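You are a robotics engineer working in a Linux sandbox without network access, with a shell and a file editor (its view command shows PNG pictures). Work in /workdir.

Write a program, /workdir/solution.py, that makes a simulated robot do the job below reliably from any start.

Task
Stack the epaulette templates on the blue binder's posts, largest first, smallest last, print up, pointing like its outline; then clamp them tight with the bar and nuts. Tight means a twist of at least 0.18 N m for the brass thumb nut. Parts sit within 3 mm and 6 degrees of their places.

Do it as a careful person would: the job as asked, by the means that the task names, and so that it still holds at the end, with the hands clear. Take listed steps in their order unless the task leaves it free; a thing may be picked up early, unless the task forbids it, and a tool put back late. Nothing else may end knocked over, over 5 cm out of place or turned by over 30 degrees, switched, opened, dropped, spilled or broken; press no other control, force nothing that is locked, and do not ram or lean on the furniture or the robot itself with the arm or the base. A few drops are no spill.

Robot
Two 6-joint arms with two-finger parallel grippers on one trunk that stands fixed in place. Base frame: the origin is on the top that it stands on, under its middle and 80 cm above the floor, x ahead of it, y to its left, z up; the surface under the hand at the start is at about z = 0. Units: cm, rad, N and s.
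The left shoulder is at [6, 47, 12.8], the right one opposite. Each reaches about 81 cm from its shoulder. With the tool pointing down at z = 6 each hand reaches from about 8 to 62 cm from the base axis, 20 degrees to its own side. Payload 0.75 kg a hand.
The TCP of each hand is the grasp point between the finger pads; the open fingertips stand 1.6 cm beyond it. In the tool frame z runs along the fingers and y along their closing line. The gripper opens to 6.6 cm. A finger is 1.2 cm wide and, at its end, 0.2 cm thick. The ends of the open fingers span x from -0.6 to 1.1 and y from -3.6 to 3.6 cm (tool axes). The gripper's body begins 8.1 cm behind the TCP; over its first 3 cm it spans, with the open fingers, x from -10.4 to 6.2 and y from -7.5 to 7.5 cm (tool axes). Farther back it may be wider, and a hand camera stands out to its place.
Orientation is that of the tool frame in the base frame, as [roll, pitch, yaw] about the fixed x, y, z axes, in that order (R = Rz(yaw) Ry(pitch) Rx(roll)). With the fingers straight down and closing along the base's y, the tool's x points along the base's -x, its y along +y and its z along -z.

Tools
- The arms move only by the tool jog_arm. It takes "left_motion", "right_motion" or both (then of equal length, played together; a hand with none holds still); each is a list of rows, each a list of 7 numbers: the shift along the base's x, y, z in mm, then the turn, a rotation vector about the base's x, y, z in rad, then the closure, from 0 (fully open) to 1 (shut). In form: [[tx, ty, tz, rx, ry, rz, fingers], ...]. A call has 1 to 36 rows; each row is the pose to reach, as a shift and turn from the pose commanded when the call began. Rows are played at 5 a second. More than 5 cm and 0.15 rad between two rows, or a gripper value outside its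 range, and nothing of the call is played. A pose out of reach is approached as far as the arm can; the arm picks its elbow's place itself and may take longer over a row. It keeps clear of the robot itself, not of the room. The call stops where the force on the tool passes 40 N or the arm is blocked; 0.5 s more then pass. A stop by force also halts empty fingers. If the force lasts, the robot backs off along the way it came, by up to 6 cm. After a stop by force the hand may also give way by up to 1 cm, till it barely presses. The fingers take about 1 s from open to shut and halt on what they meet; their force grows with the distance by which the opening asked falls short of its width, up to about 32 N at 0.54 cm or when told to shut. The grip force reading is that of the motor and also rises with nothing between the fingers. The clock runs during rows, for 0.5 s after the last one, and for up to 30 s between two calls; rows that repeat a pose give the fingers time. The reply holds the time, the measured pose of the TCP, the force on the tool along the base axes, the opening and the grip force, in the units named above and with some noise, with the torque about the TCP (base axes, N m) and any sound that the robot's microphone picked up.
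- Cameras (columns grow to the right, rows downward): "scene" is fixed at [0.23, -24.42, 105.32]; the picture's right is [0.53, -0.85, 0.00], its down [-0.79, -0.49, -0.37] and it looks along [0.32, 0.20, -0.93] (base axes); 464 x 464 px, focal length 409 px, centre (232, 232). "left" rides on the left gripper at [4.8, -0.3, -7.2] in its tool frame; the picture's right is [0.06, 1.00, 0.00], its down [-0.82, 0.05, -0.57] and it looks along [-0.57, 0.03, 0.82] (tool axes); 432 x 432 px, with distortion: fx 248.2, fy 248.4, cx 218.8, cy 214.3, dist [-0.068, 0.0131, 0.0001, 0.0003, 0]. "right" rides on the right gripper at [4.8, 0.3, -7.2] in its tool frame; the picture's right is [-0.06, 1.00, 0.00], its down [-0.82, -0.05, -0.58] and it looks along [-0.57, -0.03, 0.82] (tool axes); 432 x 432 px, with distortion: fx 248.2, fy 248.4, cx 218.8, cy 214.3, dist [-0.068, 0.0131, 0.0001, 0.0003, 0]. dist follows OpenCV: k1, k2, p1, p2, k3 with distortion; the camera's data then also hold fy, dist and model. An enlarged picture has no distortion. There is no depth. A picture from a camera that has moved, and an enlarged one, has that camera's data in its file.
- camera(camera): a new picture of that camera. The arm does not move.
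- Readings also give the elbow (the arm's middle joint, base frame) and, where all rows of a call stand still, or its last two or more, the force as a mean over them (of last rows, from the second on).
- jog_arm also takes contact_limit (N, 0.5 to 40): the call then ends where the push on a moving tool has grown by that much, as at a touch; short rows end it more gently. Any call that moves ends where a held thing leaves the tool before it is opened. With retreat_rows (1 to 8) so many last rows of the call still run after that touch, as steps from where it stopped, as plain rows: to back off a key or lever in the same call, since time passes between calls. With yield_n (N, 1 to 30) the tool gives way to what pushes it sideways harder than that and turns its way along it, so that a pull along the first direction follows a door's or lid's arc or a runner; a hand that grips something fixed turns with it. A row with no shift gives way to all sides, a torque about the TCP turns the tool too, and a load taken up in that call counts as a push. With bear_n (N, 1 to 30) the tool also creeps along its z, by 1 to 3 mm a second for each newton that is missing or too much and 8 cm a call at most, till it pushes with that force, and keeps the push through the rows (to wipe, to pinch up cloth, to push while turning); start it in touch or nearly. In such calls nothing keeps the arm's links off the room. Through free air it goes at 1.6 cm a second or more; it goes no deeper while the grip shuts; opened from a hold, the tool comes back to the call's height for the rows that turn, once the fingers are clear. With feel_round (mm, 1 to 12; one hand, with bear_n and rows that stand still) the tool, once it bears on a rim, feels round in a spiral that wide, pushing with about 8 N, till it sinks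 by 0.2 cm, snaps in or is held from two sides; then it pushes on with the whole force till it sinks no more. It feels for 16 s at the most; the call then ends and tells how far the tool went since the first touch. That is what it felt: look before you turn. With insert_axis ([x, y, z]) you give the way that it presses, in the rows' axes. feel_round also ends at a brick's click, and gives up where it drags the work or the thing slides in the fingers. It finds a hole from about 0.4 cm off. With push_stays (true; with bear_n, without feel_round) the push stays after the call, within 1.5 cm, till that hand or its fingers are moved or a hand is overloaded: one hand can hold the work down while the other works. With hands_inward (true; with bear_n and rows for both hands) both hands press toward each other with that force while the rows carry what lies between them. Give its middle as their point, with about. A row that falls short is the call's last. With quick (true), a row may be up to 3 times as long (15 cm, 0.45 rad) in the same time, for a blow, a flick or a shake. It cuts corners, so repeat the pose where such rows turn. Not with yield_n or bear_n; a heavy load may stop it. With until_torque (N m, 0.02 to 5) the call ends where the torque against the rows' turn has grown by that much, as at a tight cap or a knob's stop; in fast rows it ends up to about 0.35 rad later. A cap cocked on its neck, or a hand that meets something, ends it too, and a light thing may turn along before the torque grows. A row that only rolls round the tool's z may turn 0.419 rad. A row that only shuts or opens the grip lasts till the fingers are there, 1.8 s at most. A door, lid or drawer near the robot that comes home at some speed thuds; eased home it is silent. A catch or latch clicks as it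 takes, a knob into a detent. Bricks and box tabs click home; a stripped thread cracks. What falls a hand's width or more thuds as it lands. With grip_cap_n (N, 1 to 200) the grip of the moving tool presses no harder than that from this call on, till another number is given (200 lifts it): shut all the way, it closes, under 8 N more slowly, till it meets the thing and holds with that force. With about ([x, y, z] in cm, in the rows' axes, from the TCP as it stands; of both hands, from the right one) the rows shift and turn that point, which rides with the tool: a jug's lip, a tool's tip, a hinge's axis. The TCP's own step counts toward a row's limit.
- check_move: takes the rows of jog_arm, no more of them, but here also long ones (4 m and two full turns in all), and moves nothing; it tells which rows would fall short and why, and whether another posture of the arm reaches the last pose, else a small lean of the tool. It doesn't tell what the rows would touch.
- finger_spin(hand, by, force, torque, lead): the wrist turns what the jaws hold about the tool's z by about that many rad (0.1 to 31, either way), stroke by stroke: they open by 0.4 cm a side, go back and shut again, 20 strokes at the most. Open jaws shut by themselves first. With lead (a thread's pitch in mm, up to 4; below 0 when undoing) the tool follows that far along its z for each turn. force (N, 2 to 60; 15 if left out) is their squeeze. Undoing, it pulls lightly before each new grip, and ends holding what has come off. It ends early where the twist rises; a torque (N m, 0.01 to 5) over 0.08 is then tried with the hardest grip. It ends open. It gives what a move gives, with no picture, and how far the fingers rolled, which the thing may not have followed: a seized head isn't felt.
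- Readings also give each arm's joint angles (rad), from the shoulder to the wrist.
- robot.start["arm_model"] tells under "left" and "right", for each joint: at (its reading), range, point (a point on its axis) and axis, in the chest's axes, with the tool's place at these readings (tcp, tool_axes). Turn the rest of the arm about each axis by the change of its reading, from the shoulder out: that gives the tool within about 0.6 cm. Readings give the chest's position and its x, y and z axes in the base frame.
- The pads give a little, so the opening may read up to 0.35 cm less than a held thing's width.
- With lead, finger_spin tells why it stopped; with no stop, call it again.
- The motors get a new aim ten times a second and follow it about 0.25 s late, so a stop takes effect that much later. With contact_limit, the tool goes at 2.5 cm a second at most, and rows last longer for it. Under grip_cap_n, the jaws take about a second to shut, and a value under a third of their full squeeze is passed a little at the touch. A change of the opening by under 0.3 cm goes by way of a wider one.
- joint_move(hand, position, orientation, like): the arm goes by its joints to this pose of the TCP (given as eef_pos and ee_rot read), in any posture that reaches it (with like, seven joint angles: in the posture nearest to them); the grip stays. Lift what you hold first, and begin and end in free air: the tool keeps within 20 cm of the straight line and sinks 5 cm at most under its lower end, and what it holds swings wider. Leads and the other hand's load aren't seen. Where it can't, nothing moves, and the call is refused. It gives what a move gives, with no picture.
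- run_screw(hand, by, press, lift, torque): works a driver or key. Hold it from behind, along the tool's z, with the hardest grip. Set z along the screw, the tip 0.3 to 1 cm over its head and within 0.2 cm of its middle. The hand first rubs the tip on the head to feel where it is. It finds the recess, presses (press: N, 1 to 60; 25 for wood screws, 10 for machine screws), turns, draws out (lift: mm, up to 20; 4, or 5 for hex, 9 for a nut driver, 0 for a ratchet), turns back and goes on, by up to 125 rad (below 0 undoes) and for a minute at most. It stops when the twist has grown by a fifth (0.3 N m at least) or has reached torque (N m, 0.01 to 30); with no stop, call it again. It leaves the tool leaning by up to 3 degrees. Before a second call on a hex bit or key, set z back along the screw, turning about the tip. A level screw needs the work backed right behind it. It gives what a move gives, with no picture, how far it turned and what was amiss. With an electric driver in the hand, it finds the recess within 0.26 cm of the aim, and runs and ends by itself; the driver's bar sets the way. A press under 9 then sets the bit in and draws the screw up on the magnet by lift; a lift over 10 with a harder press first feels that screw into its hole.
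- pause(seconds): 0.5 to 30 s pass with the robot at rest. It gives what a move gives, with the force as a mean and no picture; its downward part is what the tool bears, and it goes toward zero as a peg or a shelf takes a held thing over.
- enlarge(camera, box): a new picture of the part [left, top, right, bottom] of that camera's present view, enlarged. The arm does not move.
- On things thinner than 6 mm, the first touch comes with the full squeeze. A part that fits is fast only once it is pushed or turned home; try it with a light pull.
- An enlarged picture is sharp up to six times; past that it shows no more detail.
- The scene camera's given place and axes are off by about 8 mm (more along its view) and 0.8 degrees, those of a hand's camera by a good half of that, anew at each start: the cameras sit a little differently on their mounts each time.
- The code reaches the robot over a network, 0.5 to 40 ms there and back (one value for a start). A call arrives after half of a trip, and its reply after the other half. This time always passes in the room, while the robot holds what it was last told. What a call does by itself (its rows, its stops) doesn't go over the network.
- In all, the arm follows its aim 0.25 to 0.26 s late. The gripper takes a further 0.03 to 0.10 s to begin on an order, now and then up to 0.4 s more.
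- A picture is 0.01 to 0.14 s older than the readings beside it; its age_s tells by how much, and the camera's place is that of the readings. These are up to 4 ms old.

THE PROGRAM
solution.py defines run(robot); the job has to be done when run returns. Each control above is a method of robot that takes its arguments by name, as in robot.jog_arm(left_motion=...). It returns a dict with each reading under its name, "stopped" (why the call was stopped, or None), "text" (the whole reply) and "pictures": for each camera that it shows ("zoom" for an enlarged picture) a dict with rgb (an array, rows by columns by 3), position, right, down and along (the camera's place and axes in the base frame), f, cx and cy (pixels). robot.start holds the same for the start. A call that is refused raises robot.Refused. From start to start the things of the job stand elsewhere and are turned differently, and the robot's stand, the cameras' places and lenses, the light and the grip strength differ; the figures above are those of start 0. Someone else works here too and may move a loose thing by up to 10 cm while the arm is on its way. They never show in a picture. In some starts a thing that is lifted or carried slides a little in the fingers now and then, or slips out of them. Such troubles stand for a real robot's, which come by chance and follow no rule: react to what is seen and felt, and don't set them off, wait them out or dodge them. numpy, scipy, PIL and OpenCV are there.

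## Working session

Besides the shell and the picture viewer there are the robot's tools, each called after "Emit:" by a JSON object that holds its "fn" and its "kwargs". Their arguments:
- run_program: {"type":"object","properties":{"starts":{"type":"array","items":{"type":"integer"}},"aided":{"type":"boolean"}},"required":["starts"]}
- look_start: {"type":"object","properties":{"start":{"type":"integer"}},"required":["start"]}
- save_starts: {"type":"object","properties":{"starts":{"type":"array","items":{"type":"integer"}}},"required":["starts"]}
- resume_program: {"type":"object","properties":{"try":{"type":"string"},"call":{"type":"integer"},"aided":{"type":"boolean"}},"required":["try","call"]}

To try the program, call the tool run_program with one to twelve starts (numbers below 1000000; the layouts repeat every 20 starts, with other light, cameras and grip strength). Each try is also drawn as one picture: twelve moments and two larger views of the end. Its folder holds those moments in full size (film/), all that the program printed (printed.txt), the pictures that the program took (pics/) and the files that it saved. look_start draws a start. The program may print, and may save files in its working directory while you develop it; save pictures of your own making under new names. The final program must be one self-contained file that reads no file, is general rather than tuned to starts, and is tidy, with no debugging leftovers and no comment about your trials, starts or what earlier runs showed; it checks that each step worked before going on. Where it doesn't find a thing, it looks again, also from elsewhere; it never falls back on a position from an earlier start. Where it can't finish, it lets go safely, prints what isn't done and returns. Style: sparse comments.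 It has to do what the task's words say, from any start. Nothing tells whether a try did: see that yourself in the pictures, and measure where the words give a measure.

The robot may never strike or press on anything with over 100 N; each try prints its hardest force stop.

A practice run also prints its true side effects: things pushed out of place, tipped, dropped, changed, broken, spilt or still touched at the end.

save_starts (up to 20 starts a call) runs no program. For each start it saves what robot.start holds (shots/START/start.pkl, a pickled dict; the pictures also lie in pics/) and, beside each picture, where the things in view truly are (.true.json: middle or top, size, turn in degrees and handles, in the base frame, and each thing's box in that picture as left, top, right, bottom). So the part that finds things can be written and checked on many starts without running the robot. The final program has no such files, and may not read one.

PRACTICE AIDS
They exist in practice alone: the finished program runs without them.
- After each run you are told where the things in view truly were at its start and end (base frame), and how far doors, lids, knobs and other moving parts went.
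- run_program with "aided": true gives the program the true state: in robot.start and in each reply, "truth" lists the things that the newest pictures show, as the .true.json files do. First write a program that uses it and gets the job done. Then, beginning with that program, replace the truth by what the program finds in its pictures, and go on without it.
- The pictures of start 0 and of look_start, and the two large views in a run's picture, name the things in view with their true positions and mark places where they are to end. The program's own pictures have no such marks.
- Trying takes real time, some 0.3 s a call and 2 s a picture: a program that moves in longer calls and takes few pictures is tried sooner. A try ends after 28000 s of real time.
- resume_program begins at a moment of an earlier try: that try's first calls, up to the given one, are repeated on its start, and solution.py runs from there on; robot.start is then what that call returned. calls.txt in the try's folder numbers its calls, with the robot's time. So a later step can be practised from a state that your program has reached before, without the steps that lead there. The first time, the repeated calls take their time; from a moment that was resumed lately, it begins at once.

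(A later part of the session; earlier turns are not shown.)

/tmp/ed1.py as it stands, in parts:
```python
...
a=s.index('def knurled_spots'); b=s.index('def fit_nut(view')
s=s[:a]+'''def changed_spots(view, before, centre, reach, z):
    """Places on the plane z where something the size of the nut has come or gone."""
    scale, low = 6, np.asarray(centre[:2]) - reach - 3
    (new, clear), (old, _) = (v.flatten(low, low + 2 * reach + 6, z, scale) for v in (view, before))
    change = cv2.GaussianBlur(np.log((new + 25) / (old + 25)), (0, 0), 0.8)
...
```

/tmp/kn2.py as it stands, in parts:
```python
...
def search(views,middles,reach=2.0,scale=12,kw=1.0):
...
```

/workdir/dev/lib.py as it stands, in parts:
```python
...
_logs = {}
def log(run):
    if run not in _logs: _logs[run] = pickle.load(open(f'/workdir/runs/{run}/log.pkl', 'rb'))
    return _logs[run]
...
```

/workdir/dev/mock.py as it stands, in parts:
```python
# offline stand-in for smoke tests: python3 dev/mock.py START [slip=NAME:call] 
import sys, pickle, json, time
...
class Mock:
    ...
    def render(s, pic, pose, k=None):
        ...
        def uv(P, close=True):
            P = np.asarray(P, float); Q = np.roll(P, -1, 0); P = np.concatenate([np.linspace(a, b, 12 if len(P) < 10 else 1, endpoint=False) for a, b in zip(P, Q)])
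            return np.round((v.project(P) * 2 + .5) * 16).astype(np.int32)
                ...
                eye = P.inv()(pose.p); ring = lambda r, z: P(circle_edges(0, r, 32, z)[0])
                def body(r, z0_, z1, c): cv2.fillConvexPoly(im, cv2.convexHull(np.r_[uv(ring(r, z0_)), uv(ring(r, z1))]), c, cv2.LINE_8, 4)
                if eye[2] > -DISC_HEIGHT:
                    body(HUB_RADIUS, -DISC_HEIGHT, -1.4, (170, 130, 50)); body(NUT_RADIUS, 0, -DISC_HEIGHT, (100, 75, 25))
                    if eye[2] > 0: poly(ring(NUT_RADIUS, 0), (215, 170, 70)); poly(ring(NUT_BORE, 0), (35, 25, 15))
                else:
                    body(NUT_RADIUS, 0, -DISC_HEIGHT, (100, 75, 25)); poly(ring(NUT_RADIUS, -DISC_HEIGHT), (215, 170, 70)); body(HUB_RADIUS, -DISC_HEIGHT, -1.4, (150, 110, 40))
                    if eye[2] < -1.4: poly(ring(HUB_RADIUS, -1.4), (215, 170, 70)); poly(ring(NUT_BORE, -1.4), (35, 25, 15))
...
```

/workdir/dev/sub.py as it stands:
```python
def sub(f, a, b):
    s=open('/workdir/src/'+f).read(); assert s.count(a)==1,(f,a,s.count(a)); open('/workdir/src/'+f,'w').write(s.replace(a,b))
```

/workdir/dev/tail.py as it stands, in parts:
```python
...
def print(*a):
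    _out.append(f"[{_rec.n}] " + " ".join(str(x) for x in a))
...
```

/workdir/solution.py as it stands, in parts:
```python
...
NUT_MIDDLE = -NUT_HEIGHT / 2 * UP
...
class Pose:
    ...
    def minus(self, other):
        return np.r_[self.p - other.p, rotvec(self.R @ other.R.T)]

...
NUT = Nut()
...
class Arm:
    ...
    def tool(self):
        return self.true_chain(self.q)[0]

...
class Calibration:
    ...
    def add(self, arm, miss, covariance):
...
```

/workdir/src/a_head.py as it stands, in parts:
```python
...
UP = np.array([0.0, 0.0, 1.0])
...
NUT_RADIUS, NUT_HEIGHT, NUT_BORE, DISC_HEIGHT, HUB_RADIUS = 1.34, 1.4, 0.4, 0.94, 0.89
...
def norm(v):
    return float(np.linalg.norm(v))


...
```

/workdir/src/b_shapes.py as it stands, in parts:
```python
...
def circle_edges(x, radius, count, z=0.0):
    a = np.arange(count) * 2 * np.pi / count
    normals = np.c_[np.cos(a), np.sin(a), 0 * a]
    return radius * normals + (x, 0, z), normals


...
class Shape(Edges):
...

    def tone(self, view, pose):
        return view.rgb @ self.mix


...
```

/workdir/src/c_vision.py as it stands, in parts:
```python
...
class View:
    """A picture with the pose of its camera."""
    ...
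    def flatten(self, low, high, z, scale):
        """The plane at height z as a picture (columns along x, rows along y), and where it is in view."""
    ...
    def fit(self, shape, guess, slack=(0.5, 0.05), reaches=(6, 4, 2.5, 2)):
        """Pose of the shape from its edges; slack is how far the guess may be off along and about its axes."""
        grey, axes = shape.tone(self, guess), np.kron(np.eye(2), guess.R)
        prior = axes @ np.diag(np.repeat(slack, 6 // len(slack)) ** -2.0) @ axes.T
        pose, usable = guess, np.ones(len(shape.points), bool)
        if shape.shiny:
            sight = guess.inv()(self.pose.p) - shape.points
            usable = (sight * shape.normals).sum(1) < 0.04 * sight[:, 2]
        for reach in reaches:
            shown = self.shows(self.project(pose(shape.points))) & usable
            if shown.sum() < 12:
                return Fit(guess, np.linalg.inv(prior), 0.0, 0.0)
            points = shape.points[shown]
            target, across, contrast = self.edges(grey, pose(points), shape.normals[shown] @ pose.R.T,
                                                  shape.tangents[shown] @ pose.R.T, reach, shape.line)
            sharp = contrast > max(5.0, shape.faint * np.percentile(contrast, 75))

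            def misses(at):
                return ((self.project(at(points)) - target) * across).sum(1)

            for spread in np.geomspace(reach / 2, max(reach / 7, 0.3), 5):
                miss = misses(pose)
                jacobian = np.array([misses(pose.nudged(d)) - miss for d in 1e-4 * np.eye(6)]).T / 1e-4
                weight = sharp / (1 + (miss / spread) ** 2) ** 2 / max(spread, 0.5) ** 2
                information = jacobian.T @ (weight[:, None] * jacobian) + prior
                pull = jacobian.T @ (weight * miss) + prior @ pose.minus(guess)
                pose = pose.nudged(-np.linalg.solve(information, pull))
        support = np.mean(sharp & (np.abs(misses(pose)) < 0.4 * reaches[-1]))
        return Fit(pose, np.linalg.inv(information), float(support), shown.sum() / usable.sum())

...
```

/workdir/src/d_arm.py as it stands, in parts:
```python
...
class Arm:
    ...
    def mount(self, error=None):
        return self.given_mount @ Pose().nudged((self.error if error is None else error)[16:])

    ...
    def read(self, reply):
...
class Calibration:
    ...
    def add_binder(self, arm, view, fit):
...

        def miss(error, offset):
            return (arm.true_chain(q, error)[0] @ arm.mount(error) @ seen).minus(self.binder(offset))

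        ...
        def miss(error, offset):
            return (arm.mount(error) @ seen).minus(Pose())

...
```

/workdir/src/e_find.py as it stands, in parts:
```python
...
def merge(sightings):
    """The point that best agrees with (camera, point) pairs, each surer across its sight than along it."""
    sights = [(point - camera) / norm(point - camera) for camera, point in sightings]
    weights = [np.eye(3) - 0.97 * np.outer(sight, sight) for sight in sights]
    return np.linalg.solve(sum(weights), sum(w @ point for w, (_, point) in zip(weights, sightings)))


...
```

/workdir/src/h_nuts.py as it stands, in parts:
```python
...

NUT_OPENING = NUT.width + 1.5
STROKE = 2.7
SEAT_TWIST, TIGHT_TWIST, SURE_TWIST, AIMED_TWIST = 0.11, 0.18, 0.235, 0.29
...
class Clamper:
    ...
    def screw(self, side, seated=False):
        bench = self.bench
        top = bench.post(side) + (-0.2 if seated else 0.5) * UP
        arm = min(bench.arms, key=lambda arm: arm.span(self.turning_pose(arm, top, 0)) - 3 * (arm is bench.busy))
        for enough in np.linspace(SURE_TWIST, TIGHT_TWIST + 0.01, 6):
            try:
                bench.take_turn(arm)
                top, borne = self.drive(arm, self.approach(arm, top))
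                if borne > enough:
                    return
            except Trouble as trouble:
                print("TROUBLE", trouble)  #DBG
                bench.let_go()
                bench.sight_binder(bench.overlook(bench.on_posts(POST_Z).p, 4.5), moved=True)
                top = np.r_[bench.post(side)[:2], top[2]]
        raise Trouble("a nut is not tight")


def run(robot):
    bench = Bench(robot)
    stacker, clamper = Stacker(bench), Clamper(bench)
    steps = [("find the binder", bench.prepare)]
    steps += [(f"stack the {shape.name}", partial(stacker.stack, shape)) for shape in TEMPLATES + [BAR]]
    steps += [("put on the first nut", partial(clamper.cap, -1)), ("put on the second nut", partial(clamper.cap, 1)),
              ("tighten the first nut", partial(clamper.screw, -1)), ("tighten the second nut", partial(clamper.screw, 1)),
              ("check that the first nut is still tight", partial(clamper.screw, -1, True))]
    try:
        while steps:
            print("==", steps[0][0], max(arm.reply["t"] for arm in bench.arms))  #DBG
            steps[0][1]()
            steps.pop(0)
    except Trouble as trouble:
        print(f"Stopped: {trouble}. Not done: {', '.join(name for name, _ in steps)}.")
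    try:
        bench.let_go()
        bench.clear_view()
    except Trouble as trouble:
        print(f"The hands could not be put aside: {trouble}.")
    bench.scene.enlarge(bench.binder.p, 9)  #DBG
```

```bash
cd /workdir && python3 - <<'E'
s=open('dev/mock.py').read()
s=s.replace('''                def body(r, z0_, z1, c): cv2.fillConvexPoly(im, cv2.convexHull(np.r_[uv(ring(r, z0_)), uv(ring(r, z1))]), c, cv2.LINE_8, 4)
''','''                def body(r, z0_, z1, c):
                    cv2.fillConvexPoly(im, cv2.convexHull(np.r_[uv(ring(r, z0_)), uv(ring(r, z1))]), c, cv2.LINE_8, 4)
                    if r == NUT_RADIUS:
                        for p in circle_edges(0, r, 28)[0]:
                            if p[:2] @ eye[:2] > r * r: cv2.polylines(im, [uv(P([p, p - DISC_HEIGHT * UP]))], False, (200, 160, 70), 2, cv2.LINE_8, 4)
''')
open('dev/mock.py','w').write(s)
E
export OMP_NUM_THREADS=1; (timeout 550 python3 dev/mock.py 12 "{}" /tmp/h.py > /tmp/m1.txt 2>&1 & timeout 550 python3 dev/mock.py 0 "{}" /tmp/h.py > /tmp/m2.txt 2>&1; wait); grep -v "trim\|gap\|noted" /tmp/m1.txt | tail -n +45 | cut -c1-150; grep "TROUBLE\|Stopped\|done\|three" /tmp/m2.txt
```

```text
  width 2.76 2.68 32.0
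  laying [ 29.49 -12.48   1.94] 18 -0.85
  laid [ 0.1 -0.5 -0.  -0.2  0.1  0.2] [0. 0. 0.]
      mock: dropped nut1 [ 29.22 -12.32   2.3 ] 17 -> 0
  nut 1.00 1.00 [ 29.23 -12.3    2.3 ] 0
  plan right 0.55 0.55 True
  near 1.00 1.00 [ 0.1 -0.1  0.1 -0.  -0.  -0. ]
  at grasp [ 0.3 -0.3  0.  -0.3  0.2  0.2] [0. 0. 0.]
  width 2.76 2.68 32.0
      mock: dropped nut1 [19.59  1.92  2.24] 80 -> 90
DROP at [19.28  1.81  6.3 ]
TROUBLE dropped on purpose
  three views 0.89 [19.83  2.33  1.85] [20.23  2.17  2.32] 90
  plan left 0.42 -1.15 False
  far and near 0.84 [-0.    0.07 -0.04] [-0.92 -0.38 -0.03] [-0.93 -0.38  0.  ]
  at grasp [-0.  -0.1 -0.   0.7  0.   0.3] [0. 0. 0.]
  width 2.76 2.68 32.0
  laying [34.51 10.52  1.95] 19 -0.85
  laid [-0.1  0.1 -0.   0.1  0.2 -0.2] [0. 0. 0.]
      mock: dropped nut1 [34.38 10.28  2.3 ] 17 -> 0
  nut 1.00 1.00 [34.37 10.28  2.3 ] 0
  plan left 0.0 0.0 True
  near 0.98 1.00 [ 0.   0.1  0.1 -0.  -0.  -0. ]
  at grasp [-0.  -0.1 -0.   0.6  0.4 -0. ] [0. 0. 0.]
  width 2.76 2.68 32.0
  held 0.98 0.83 [ 0.1 -0.1 -0.  -0.  -0.  -0. ]
  held 0.98 0.83 [ 0. -0.  0.  0. -0.  0.]
  nut on post [-0.02  0.02 -1.  ]
      mock: dropped nut1 [34.49  2.02  7.28] 1 -> 0
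    on post 0.95 1.00 [-0.03  0.04 -0.14]
  capped [-0.03  0.04  0.46]
== put on the second nut 216.0999999999974
  three views 0.00 [26.33  8.    1.85] [26.33  8.    1.15] 0
  three views 0.00 [21.17 -9.17  1.85] [21.17 -9.17  1.15] 0
  three views 0.00 [26.33  8.    1.85] [26.33  8.    1.15] 0
  three views 0.00 [21.17 -9.17  1.85] [21.17 -9.17  1.15] 0
  three views 0.00 [26.33  8.    1.85] [26.33  8.    1.15] 0
  three views 0.00 [21.17 -9.17  1.85] [21.17 -9.17  1.15] 0
Stopped: the thumb nut was not found. Not done: put on the second nut, tighten the first nut, tighten the second nut, check that the first nut is stil
done 408.29999999998796 59.41763973236084 [] [array([37.89, 14.94,  2.24]), array([34.49,  2.02,  7.28])]
TROUBLE dropped on purpose
TROUBLE dropped on purpose
  three views 0.83 [22.05 23.26  2.31] [22.54 23.8   2.33] 89
TROUBLE dropped on purpose
  three views 0.84 [41.5  28.67  1.85] [41.6  28.81  1.43] 90
  three views 0.00 [20.5   2.5   1.85] [20.5   2.5   1.15] 0
  three views 0.00 [44.83 23.17  1.85] [44.83 23.17  1.15] 0
  three views 0.00 [20.5   2.5   1.85] [20.5   2.5   1.15] 0
  three views 0.00 [44.83 23.17  1.85] [44.83 23.17  1.15] 0
  three views 0.00 [20.5   2.5   1.85] [20.5   2.5   1.15] 0
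  three views 0.00 [44.83 23.17  1.85] [44.83 23.17  1.15] 0
Stopped: the thumb nut was not found. Not done: put on the second nut, tighten the first nut, tighten the second nut, check that the first nut is still tight.
done 358.99999999999034 55.49408984184265 [] [array([17.06, 11.86,  2.24]), array([29.56, 16.94,  7.28])]
```

```bash
cd /workdir && cat > /tmp/chg.py <<'E'
exec(open('/workdir/dev/lib.py').read())
# response of the change detector at truly fallen nuts, from the harness run
for run in sorted(glob.glob('runs/025_start*')):
    run=run[5:]; L=log(run); first={}; rows=[]
    calls=[e for e in L if e['kind']=='call' and e['name']=='enlarge']
    t=open(f'runs/{run}/out.txt').read()
    import re
    n0=int(re.search(r'\[(\d+)\] == put on the first',t).group(1)); seen={}
    for e in calls:
        if e['n']<n0: continue
        box=tuple(e['args']['box']); v=View(e['reply']['pictures']['zoom'])
        b=first.setdefault(box,v)
        if b is v: continue
        tr=e['reply'].get('truth'); tr=tr['things'] if isinstance(tr,dict) and 'things' in tr else tr
        if isinstance(tr,dict): tr=sum(tr.values(),[])
        for th in tr or []:
            if 'nut' in th['name'] and 60<th.get('tilt',0)<120:
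                c=np.array(th['centre']); scale=6; low=c[:2]-12
                (new,clear),(old,_)=(w.flatten(low,low+24,1.85,scale) for w in (v,b))
                ch=cv2.GaussianBlur(np.log((new+25)/(old+25)),(0,0),.8); ch=np.linalg.norm(ch-np.median(ch,(0,1)),axis=2)
                f=cv2.GaussianBlur(ch,(0,0),.8*scale)*clear
                k=tuple(c.round(0)); seen[k]=max(seen.get(k,0),f[54:90,54:90].max())
    print(run,{(float(k[0]),float(k[1]),float(k[2])):round(float(x),2) for k,x in seen.items()}); _logs.clear()
E
python3 /tmp/chg.py
```

```text
025_start80 {(25.0, 4.0, 2.0): 0.43, (24.0, 22.0, 2.0): 0.42}
025_start81 {(33.0, 14.0, 2.0): 0.65, (25.0, 14.0, 2.0): 0.78}
025_start82 {}
025_start84 {(21.0, -10.0, 2.0): 0.5, (22.0, -4.0, 2.0): 0.57, (20.0, -10.0, 2.0): 0.5, (27.0, -10.0, 2.0): 0.47, (31.0, -10.0, 2.0): 0.48}
025_start85 {(26.0, 8.0, 2.0): 0.68, (22.0, 17.0, 2.0): 0.42, (25.0, 18.0, 2.0): 0.42, (22.0, 8.0, 2.0): 0.48, (22.0, 9.0, 2.0): 0.55}
025_start87 {(27.0, 25.0, 2.0): 0.47, (15.0, 2.0, 1.0): 0.6, (25.0, 18.0, 2.0): 0.57, (-97.0, 107.0, -79.0): 0.0}
025_start89 {(26.0, 26.0, 2.0): 0.54, (37.0, -2.0, 2.0): 0.49, (17.0, -2.0, 2.0): 0.46, (18.0, -0.0, 2.0): 0.48, (44.0, -0.0, 1.0): 0.77}
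025_start92 {(45.0, -0.0, 1.0): 0.69, (25.0, 11.0, 2.0): 0.69, (20.0, -16.0, 2.0): 0.48, (25.0, 6.0, 2.0): 0.64}
025_start94 {(48.0, -2.0, 1.0): 0.8, (18.0, -0.0, 1.0): 0.56, (38.0, 27.0, 2.0): 0.46, (22.0, 22.0, 2.0): 0.58, (25.0, 26.0, 2.0): 0.63}
025_start96 {(20.0, 15.0, 2.0): 0.43, (-3.0, -23.0, -79.0): 0.0, (-1.0, -27.0, -79.0): 0.0, (-1.0, -28.0, -79.0): 0.0}
025_start98 {(29.0, 18.0, 2.0): 0.52, (22.0, 24.0, 2.0): 0.48, (26.0, 24.0, 2.0): 0.41, (32.0, 19.0, 2.0): 0.54}
025_start99 {(28.0, 22.0, 2.0): 0.58, (23.0, 9.0, 2.0): 0.53}
```

```bash
cd /workdir && grep -v '#DBG' -n src/*.py | awk -F: '{l=$0; sub(/^[^:]*:[^:]*:/,"",l); if (length(l)>120) print $1":"$2": "length(l)": "l}'; python3 -m pyflakes --version 2>&1 | head -1; grep -n "as trouble" -A1 src/*.py
```

```text
src/e_find.py:145: 122:     pose = Pose(merge(sightings), Rotation.from_matrix([pose.R for pose in poses]).mean().as_matrix()) @ Pose(-NUT_MIDDLE)
src/h_nuts.py:9: 121: FINGER_PATHS = np.array([(x, side * y, 0) for x in (-0.5, 0, 0.5) for side in (-1, 1) for y in np.arange(1.6, 2.9, 0.2)])
src/h_nuts.py:75: 122:         """The (arm, tool pose) pairs across the nut's disc, the most upright with bare ground under the fingers first."""
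src/h_nuts.py:86: 123:                     cost += 3 * skew + 6 * clutter + 0.02 * norm(tool.minus(arm.tool)[3:]) + 0.15 * (arm is not bench.busy)
src/h_nuts.py:359: 123:               ("tighten the first nut", partial(clamper.screw, -1)), ("tighten the second nut", partial(clamper.screw, 1)),
python3.13: No module named pyflakes
src/g_flats.py:250:            except Trouble as trouble:
src/g_flats.py-251-                print("TROUBLE", trouble)  #DBG
--
src/h_nuts.py:234:            except Trouble as trouble:
src/h_nuts.py-235-                print("TROUBLE", trouble)  #DBG
--
src/h_nuts.py:345:            except Trouble as trouble:
src/h_nuts.py-346-                print("TROUBLE", trouble)  #DBG
--
src/h_nuts.py:366:    except Trouble as trouble:
src/h_nuts.py-367-        print(f"Stopped: {trouble}. Not done: {', '.join(name for name, _ in steps)}.")
--
src/h_nuts.py:371:    except Trouble as trouble:
src/h_nuts.py-372-        print(f"The hands could not be put aside: {trouble}.")
```

```bash
cd /workdir && cat > /tmp/e.py <<'E'
exec(open('dev/sub.py').read())
sub('e_find.py','''    pose = Pose(merge(sightings), Rotation.from_matrix([pose.R for pose in poses]).mean().as_matrix()) @ Pose(-NUT_MIDDLE)
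''','''    axes = Rotation.from_matrix([pose.R for pose in poses]).mean().as_matrix()
    pose = Pose(merge(sightings), axes) @ Pose(-NUT_MIDDLE)
''')
sub('h_nuts.py','''np.array([(x, side * y, 0) for x in (-0.5, 0, 0.5) for side in (-1, 1) for y in np.arange(1.6, 2.9, 0.2)])''',
 '''np.array([(x, side * y, 0) for x, side, y in product((-0.5, 0, 0.5), (-1, 1), np.arange(1.6, 2.9, 0.2))])''')
sub('h_nuts.py','''"""The (arm, tool pose) pairs across the nut's disc, the most upright with bare ground under the fingers first."""''',
 '''"""The (arm, tool pose) pairs across the nut's disc; upright ones over bare ground come first."""''')
sub('h_nuts.py','''                    cost += 3 * skew + 6 * clutter + 0.02 * norm(tool.minus(arm.tool)[3:]) + 0.15 * (arm is not bench.busy)
''','''                    cost += 3 * skew + 6 * clutter
                    cost += 0.02 * norm(tool.minus(arm.tool)[3:]) + 0.15 * (arm is not bench.busy)
''')
sub('h_nuts.py','''    steps += [("put on the first nut", partial(clamper.cap, -1)), ("put on the second nut", partial(clamper.cap, 1)),
              ("tighten the first nut", partial(clamper.screw, -1)), ("tighten the second nut", partial(clamper.screw, 1)),
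              ("check that the first nut is still tight", partial(clamper.screw, -1, True))]
''','''    steps += [(f"put on the {POSTS[side]} nut", partial(clamper.cap, side)) for side in POSTS]
    steps += [(f"tighten the {POSTS[side]} nut", partial(clamper.screw, side)) for side in POSTS]
    steps += [(f"check that the {POSTS[-1]} nut is still tight", partial(clamper.screw, -1, seated=True))]
''')
sub('h_nuts.py','''NUT_OPENING = NUT.width + 1.5
''','''POSTS = {-1: "first", 1: "second"}
NUT_OPENING = NUT.width + 1.5
''')
sub('h_nuts.py','''                if borne > enough:
                    return
''','''                if borne > enough:
                    print(f"The {POSTS[side]} nut bears a twist of {borne:.2f} N m.")
                    return
''')
s=open('src/h_nuts.py').read().replace('''print("TROUBLE", trouble)  #DBG''','''print(f"Trying again: {trouble}.")'''); open('src/h_nuts.py','w').write(s)
sub('g_flats.py','''print("TROUBLE", trouble)  #DBG''','''print(f"Trying again: {trouble}.")''')
E
python3 /tmp/e.py; cat dev/sum.py; dev/build.sh final; cp solution.py /tmp/final.py; python3 - <<'E'
import ast,re
src=open('/tmp/final.py').read(); T=ast.parse(src)
names=set()
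for n in ast.walk(T):
    if isinstance(n,(ast.FunctionDef,ast.ClassDef)): names.add(n.name)
    elif isinstance(n,ast.Name) and isinstance(n.ctx,ast.Store): names.add(n.id)
    elif isinstance(n,ast.Attribute) and isinstance(n.ctx,ast.Store): names.add(n.attr)
    elif isinstance(n,(ast.Import,ast.ImportFrom)): names|={a.asname or a.name for a in n.names}
print([n for n in sorted(names) if len(re.findall(r'\b'+n+r'\b',src))<2])
for f in ast.walk(T):
    if isinstance(f,ast.FunctionDef):
        st={n.id for n in ast.walk(f) if isinstance(n,ast.Name) and isinstance(n.ctx,ast.Store)}|{a.arg for a in f.args.args}
        ld={n.id for n in ast.walk(f) if isinstance(n,ast.Name) and isinstance(n.ctx,ast.Load)}
        if st-ld-{'_','self'}: print(f.name,st-ld-{'_','self'})
print(max(map(len,src.splitlines())),len(src.splitlines()))
E
```

```text
import sys, glob, re, numpy as np
for d in sorted(glob.glob(f'/workdir/runs/{sys.argv[1]}*')):
    try: L = open(d + '/out.txt').read().split('\n')
    except FileNotFoundError: print(d, 'no out'); continue
    steps = [l for l in L if '== ' in l]
    print(d.split('/')[-1], '| last:', steps[-1] if steps else '', '| calls', re.findall(r'\[(\d+)\]', '\n'.join(l[:7] for l in L))[-1])
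    step = ''; tw = []
    for i, l in enumerate(L):
        if '== ' in l: step = l.split('== ')[1].rsplit(' ', 1)[0].split(' the ')[-1]
        v = re.search(r'held (\S+) (\S+) \[(.*)\]', l)
        if v:
            x = np.array(v.group(3).split(), float)
            if np.abs(x[:3]).max() > 3 or np.abs(x[3:]).max() > 5 or float(v.group(1)) < .62: print('   ', step, l[:100])
        if re.search('TROUBLE|Stopped|Traceback|Error|could not', l): print('   ', step, l[:150])
        if 'twists' in l and float(l.split()[2]) > .15: tw.append(l.split()[2] + '@' + l.split(']')[2].split()[0])
    n = lambda k: sum(k in l for l in L)
    print('    twists', *tw, 'holes', n(' holes '), 'nutpost', n('nut on post'), 'strokes', n(' stroke '), 'sights', n(' sight '))
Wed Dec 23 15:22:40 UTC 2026
['__call__', '__matmul__']
tone {'pose'}
tone {'pose'}
tone {'pose'}
miss {'offset'}
120 1904
```

```bash
cd /workdir && sed -i 's/def tone(self, view, pose):/def tone(self, view):/' src/b_shapes.py && sed -i 's/shape.tone(self, guess)/shape.tone(self)/' src/c_vision.py && python3 - <<'E'
exec(open('dev/sub.py').read())
sub('d_arm.py','''        def miss(error, offset):
            return (arm.mount(error) @ seen).minus(Pose())''','''        def miss(error, _):
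            return (arm.mount(error) @ seen).minus(Pose())''')
E
sed -i "s/'TROUBLE|Stopped/'TROUBLE|Trying again|Stopped/" dev/sum.py; grep -n "tone(" src/*.py; export OMP_NUM_THREADS=1; (timeout 550 python3 dev/mock.py 18 "{2:slip(6,(1,1,.3),0),9:slip(6,(2,1,0),0)}" > /tmp/m1.txt 2>&1 & timeout 550 python3 dev/mock.py 4 "{}" > /tmp/m2.txt 2>&1; wait); grep "Trying\|Stopped\|done\|bears\|Error" /tmp/m1.txt /tmp/m2.txt; dev/build.sh
```

```text
src/b_shapes.py:56:    def tone(self, view):
src/b_shapes.py:70:    def tone(self, view):
src/b_shapes.py:147:    def tone(self, view):
src/c_vision.py:142:        grey, axes = shape.tone(self), np.kron(np.eye(2), guess.R)
/tmp/m1.txt:Trying again: the right arm was stopped in row 1: the held thing left the tool; the commanded pose is now the measured one.
/tmp/m1.txt:Trying again: the left arm was stopped in row 1: the held thing left the tool; the commanded pose is now the measured one.
/tmp/m1.txt:Stopped: the thumb nut was not found. Not done: put on the second nut, tighten the first nut, tighten the second nut, check that the first nut is still tight.
/tmp/m1.txt:done 561.9999999999943 73.73534035682678 ['template 3XL', 'template 2XL', 'template XL', 'template L', 'template M', 'template S', 'clamp bar'] [array([34.5 ,  5.77,  2.3 ]), array([34.53, 12.  ,  7.28])]
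/tmp/m2.txt:The first nut bears a twist of 0.30 N m.
/tmp/m2.txt:The second nut bears a twist of 0.31 N m.
/tmp/m2.txt:The first nut bears a twist of 0.36 N m.
/tmp/m2.txt:done 528.7999999999888 29.414260149002075 ['template 3XL', 'template 2XL', 'template XL', 'template L', 'template M', 'template S', 'clamp bar'] [array([29.5,  1. ,  6.7]), array([29.5,  7. ,  6.7])]
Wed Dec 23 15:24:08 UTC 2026
```

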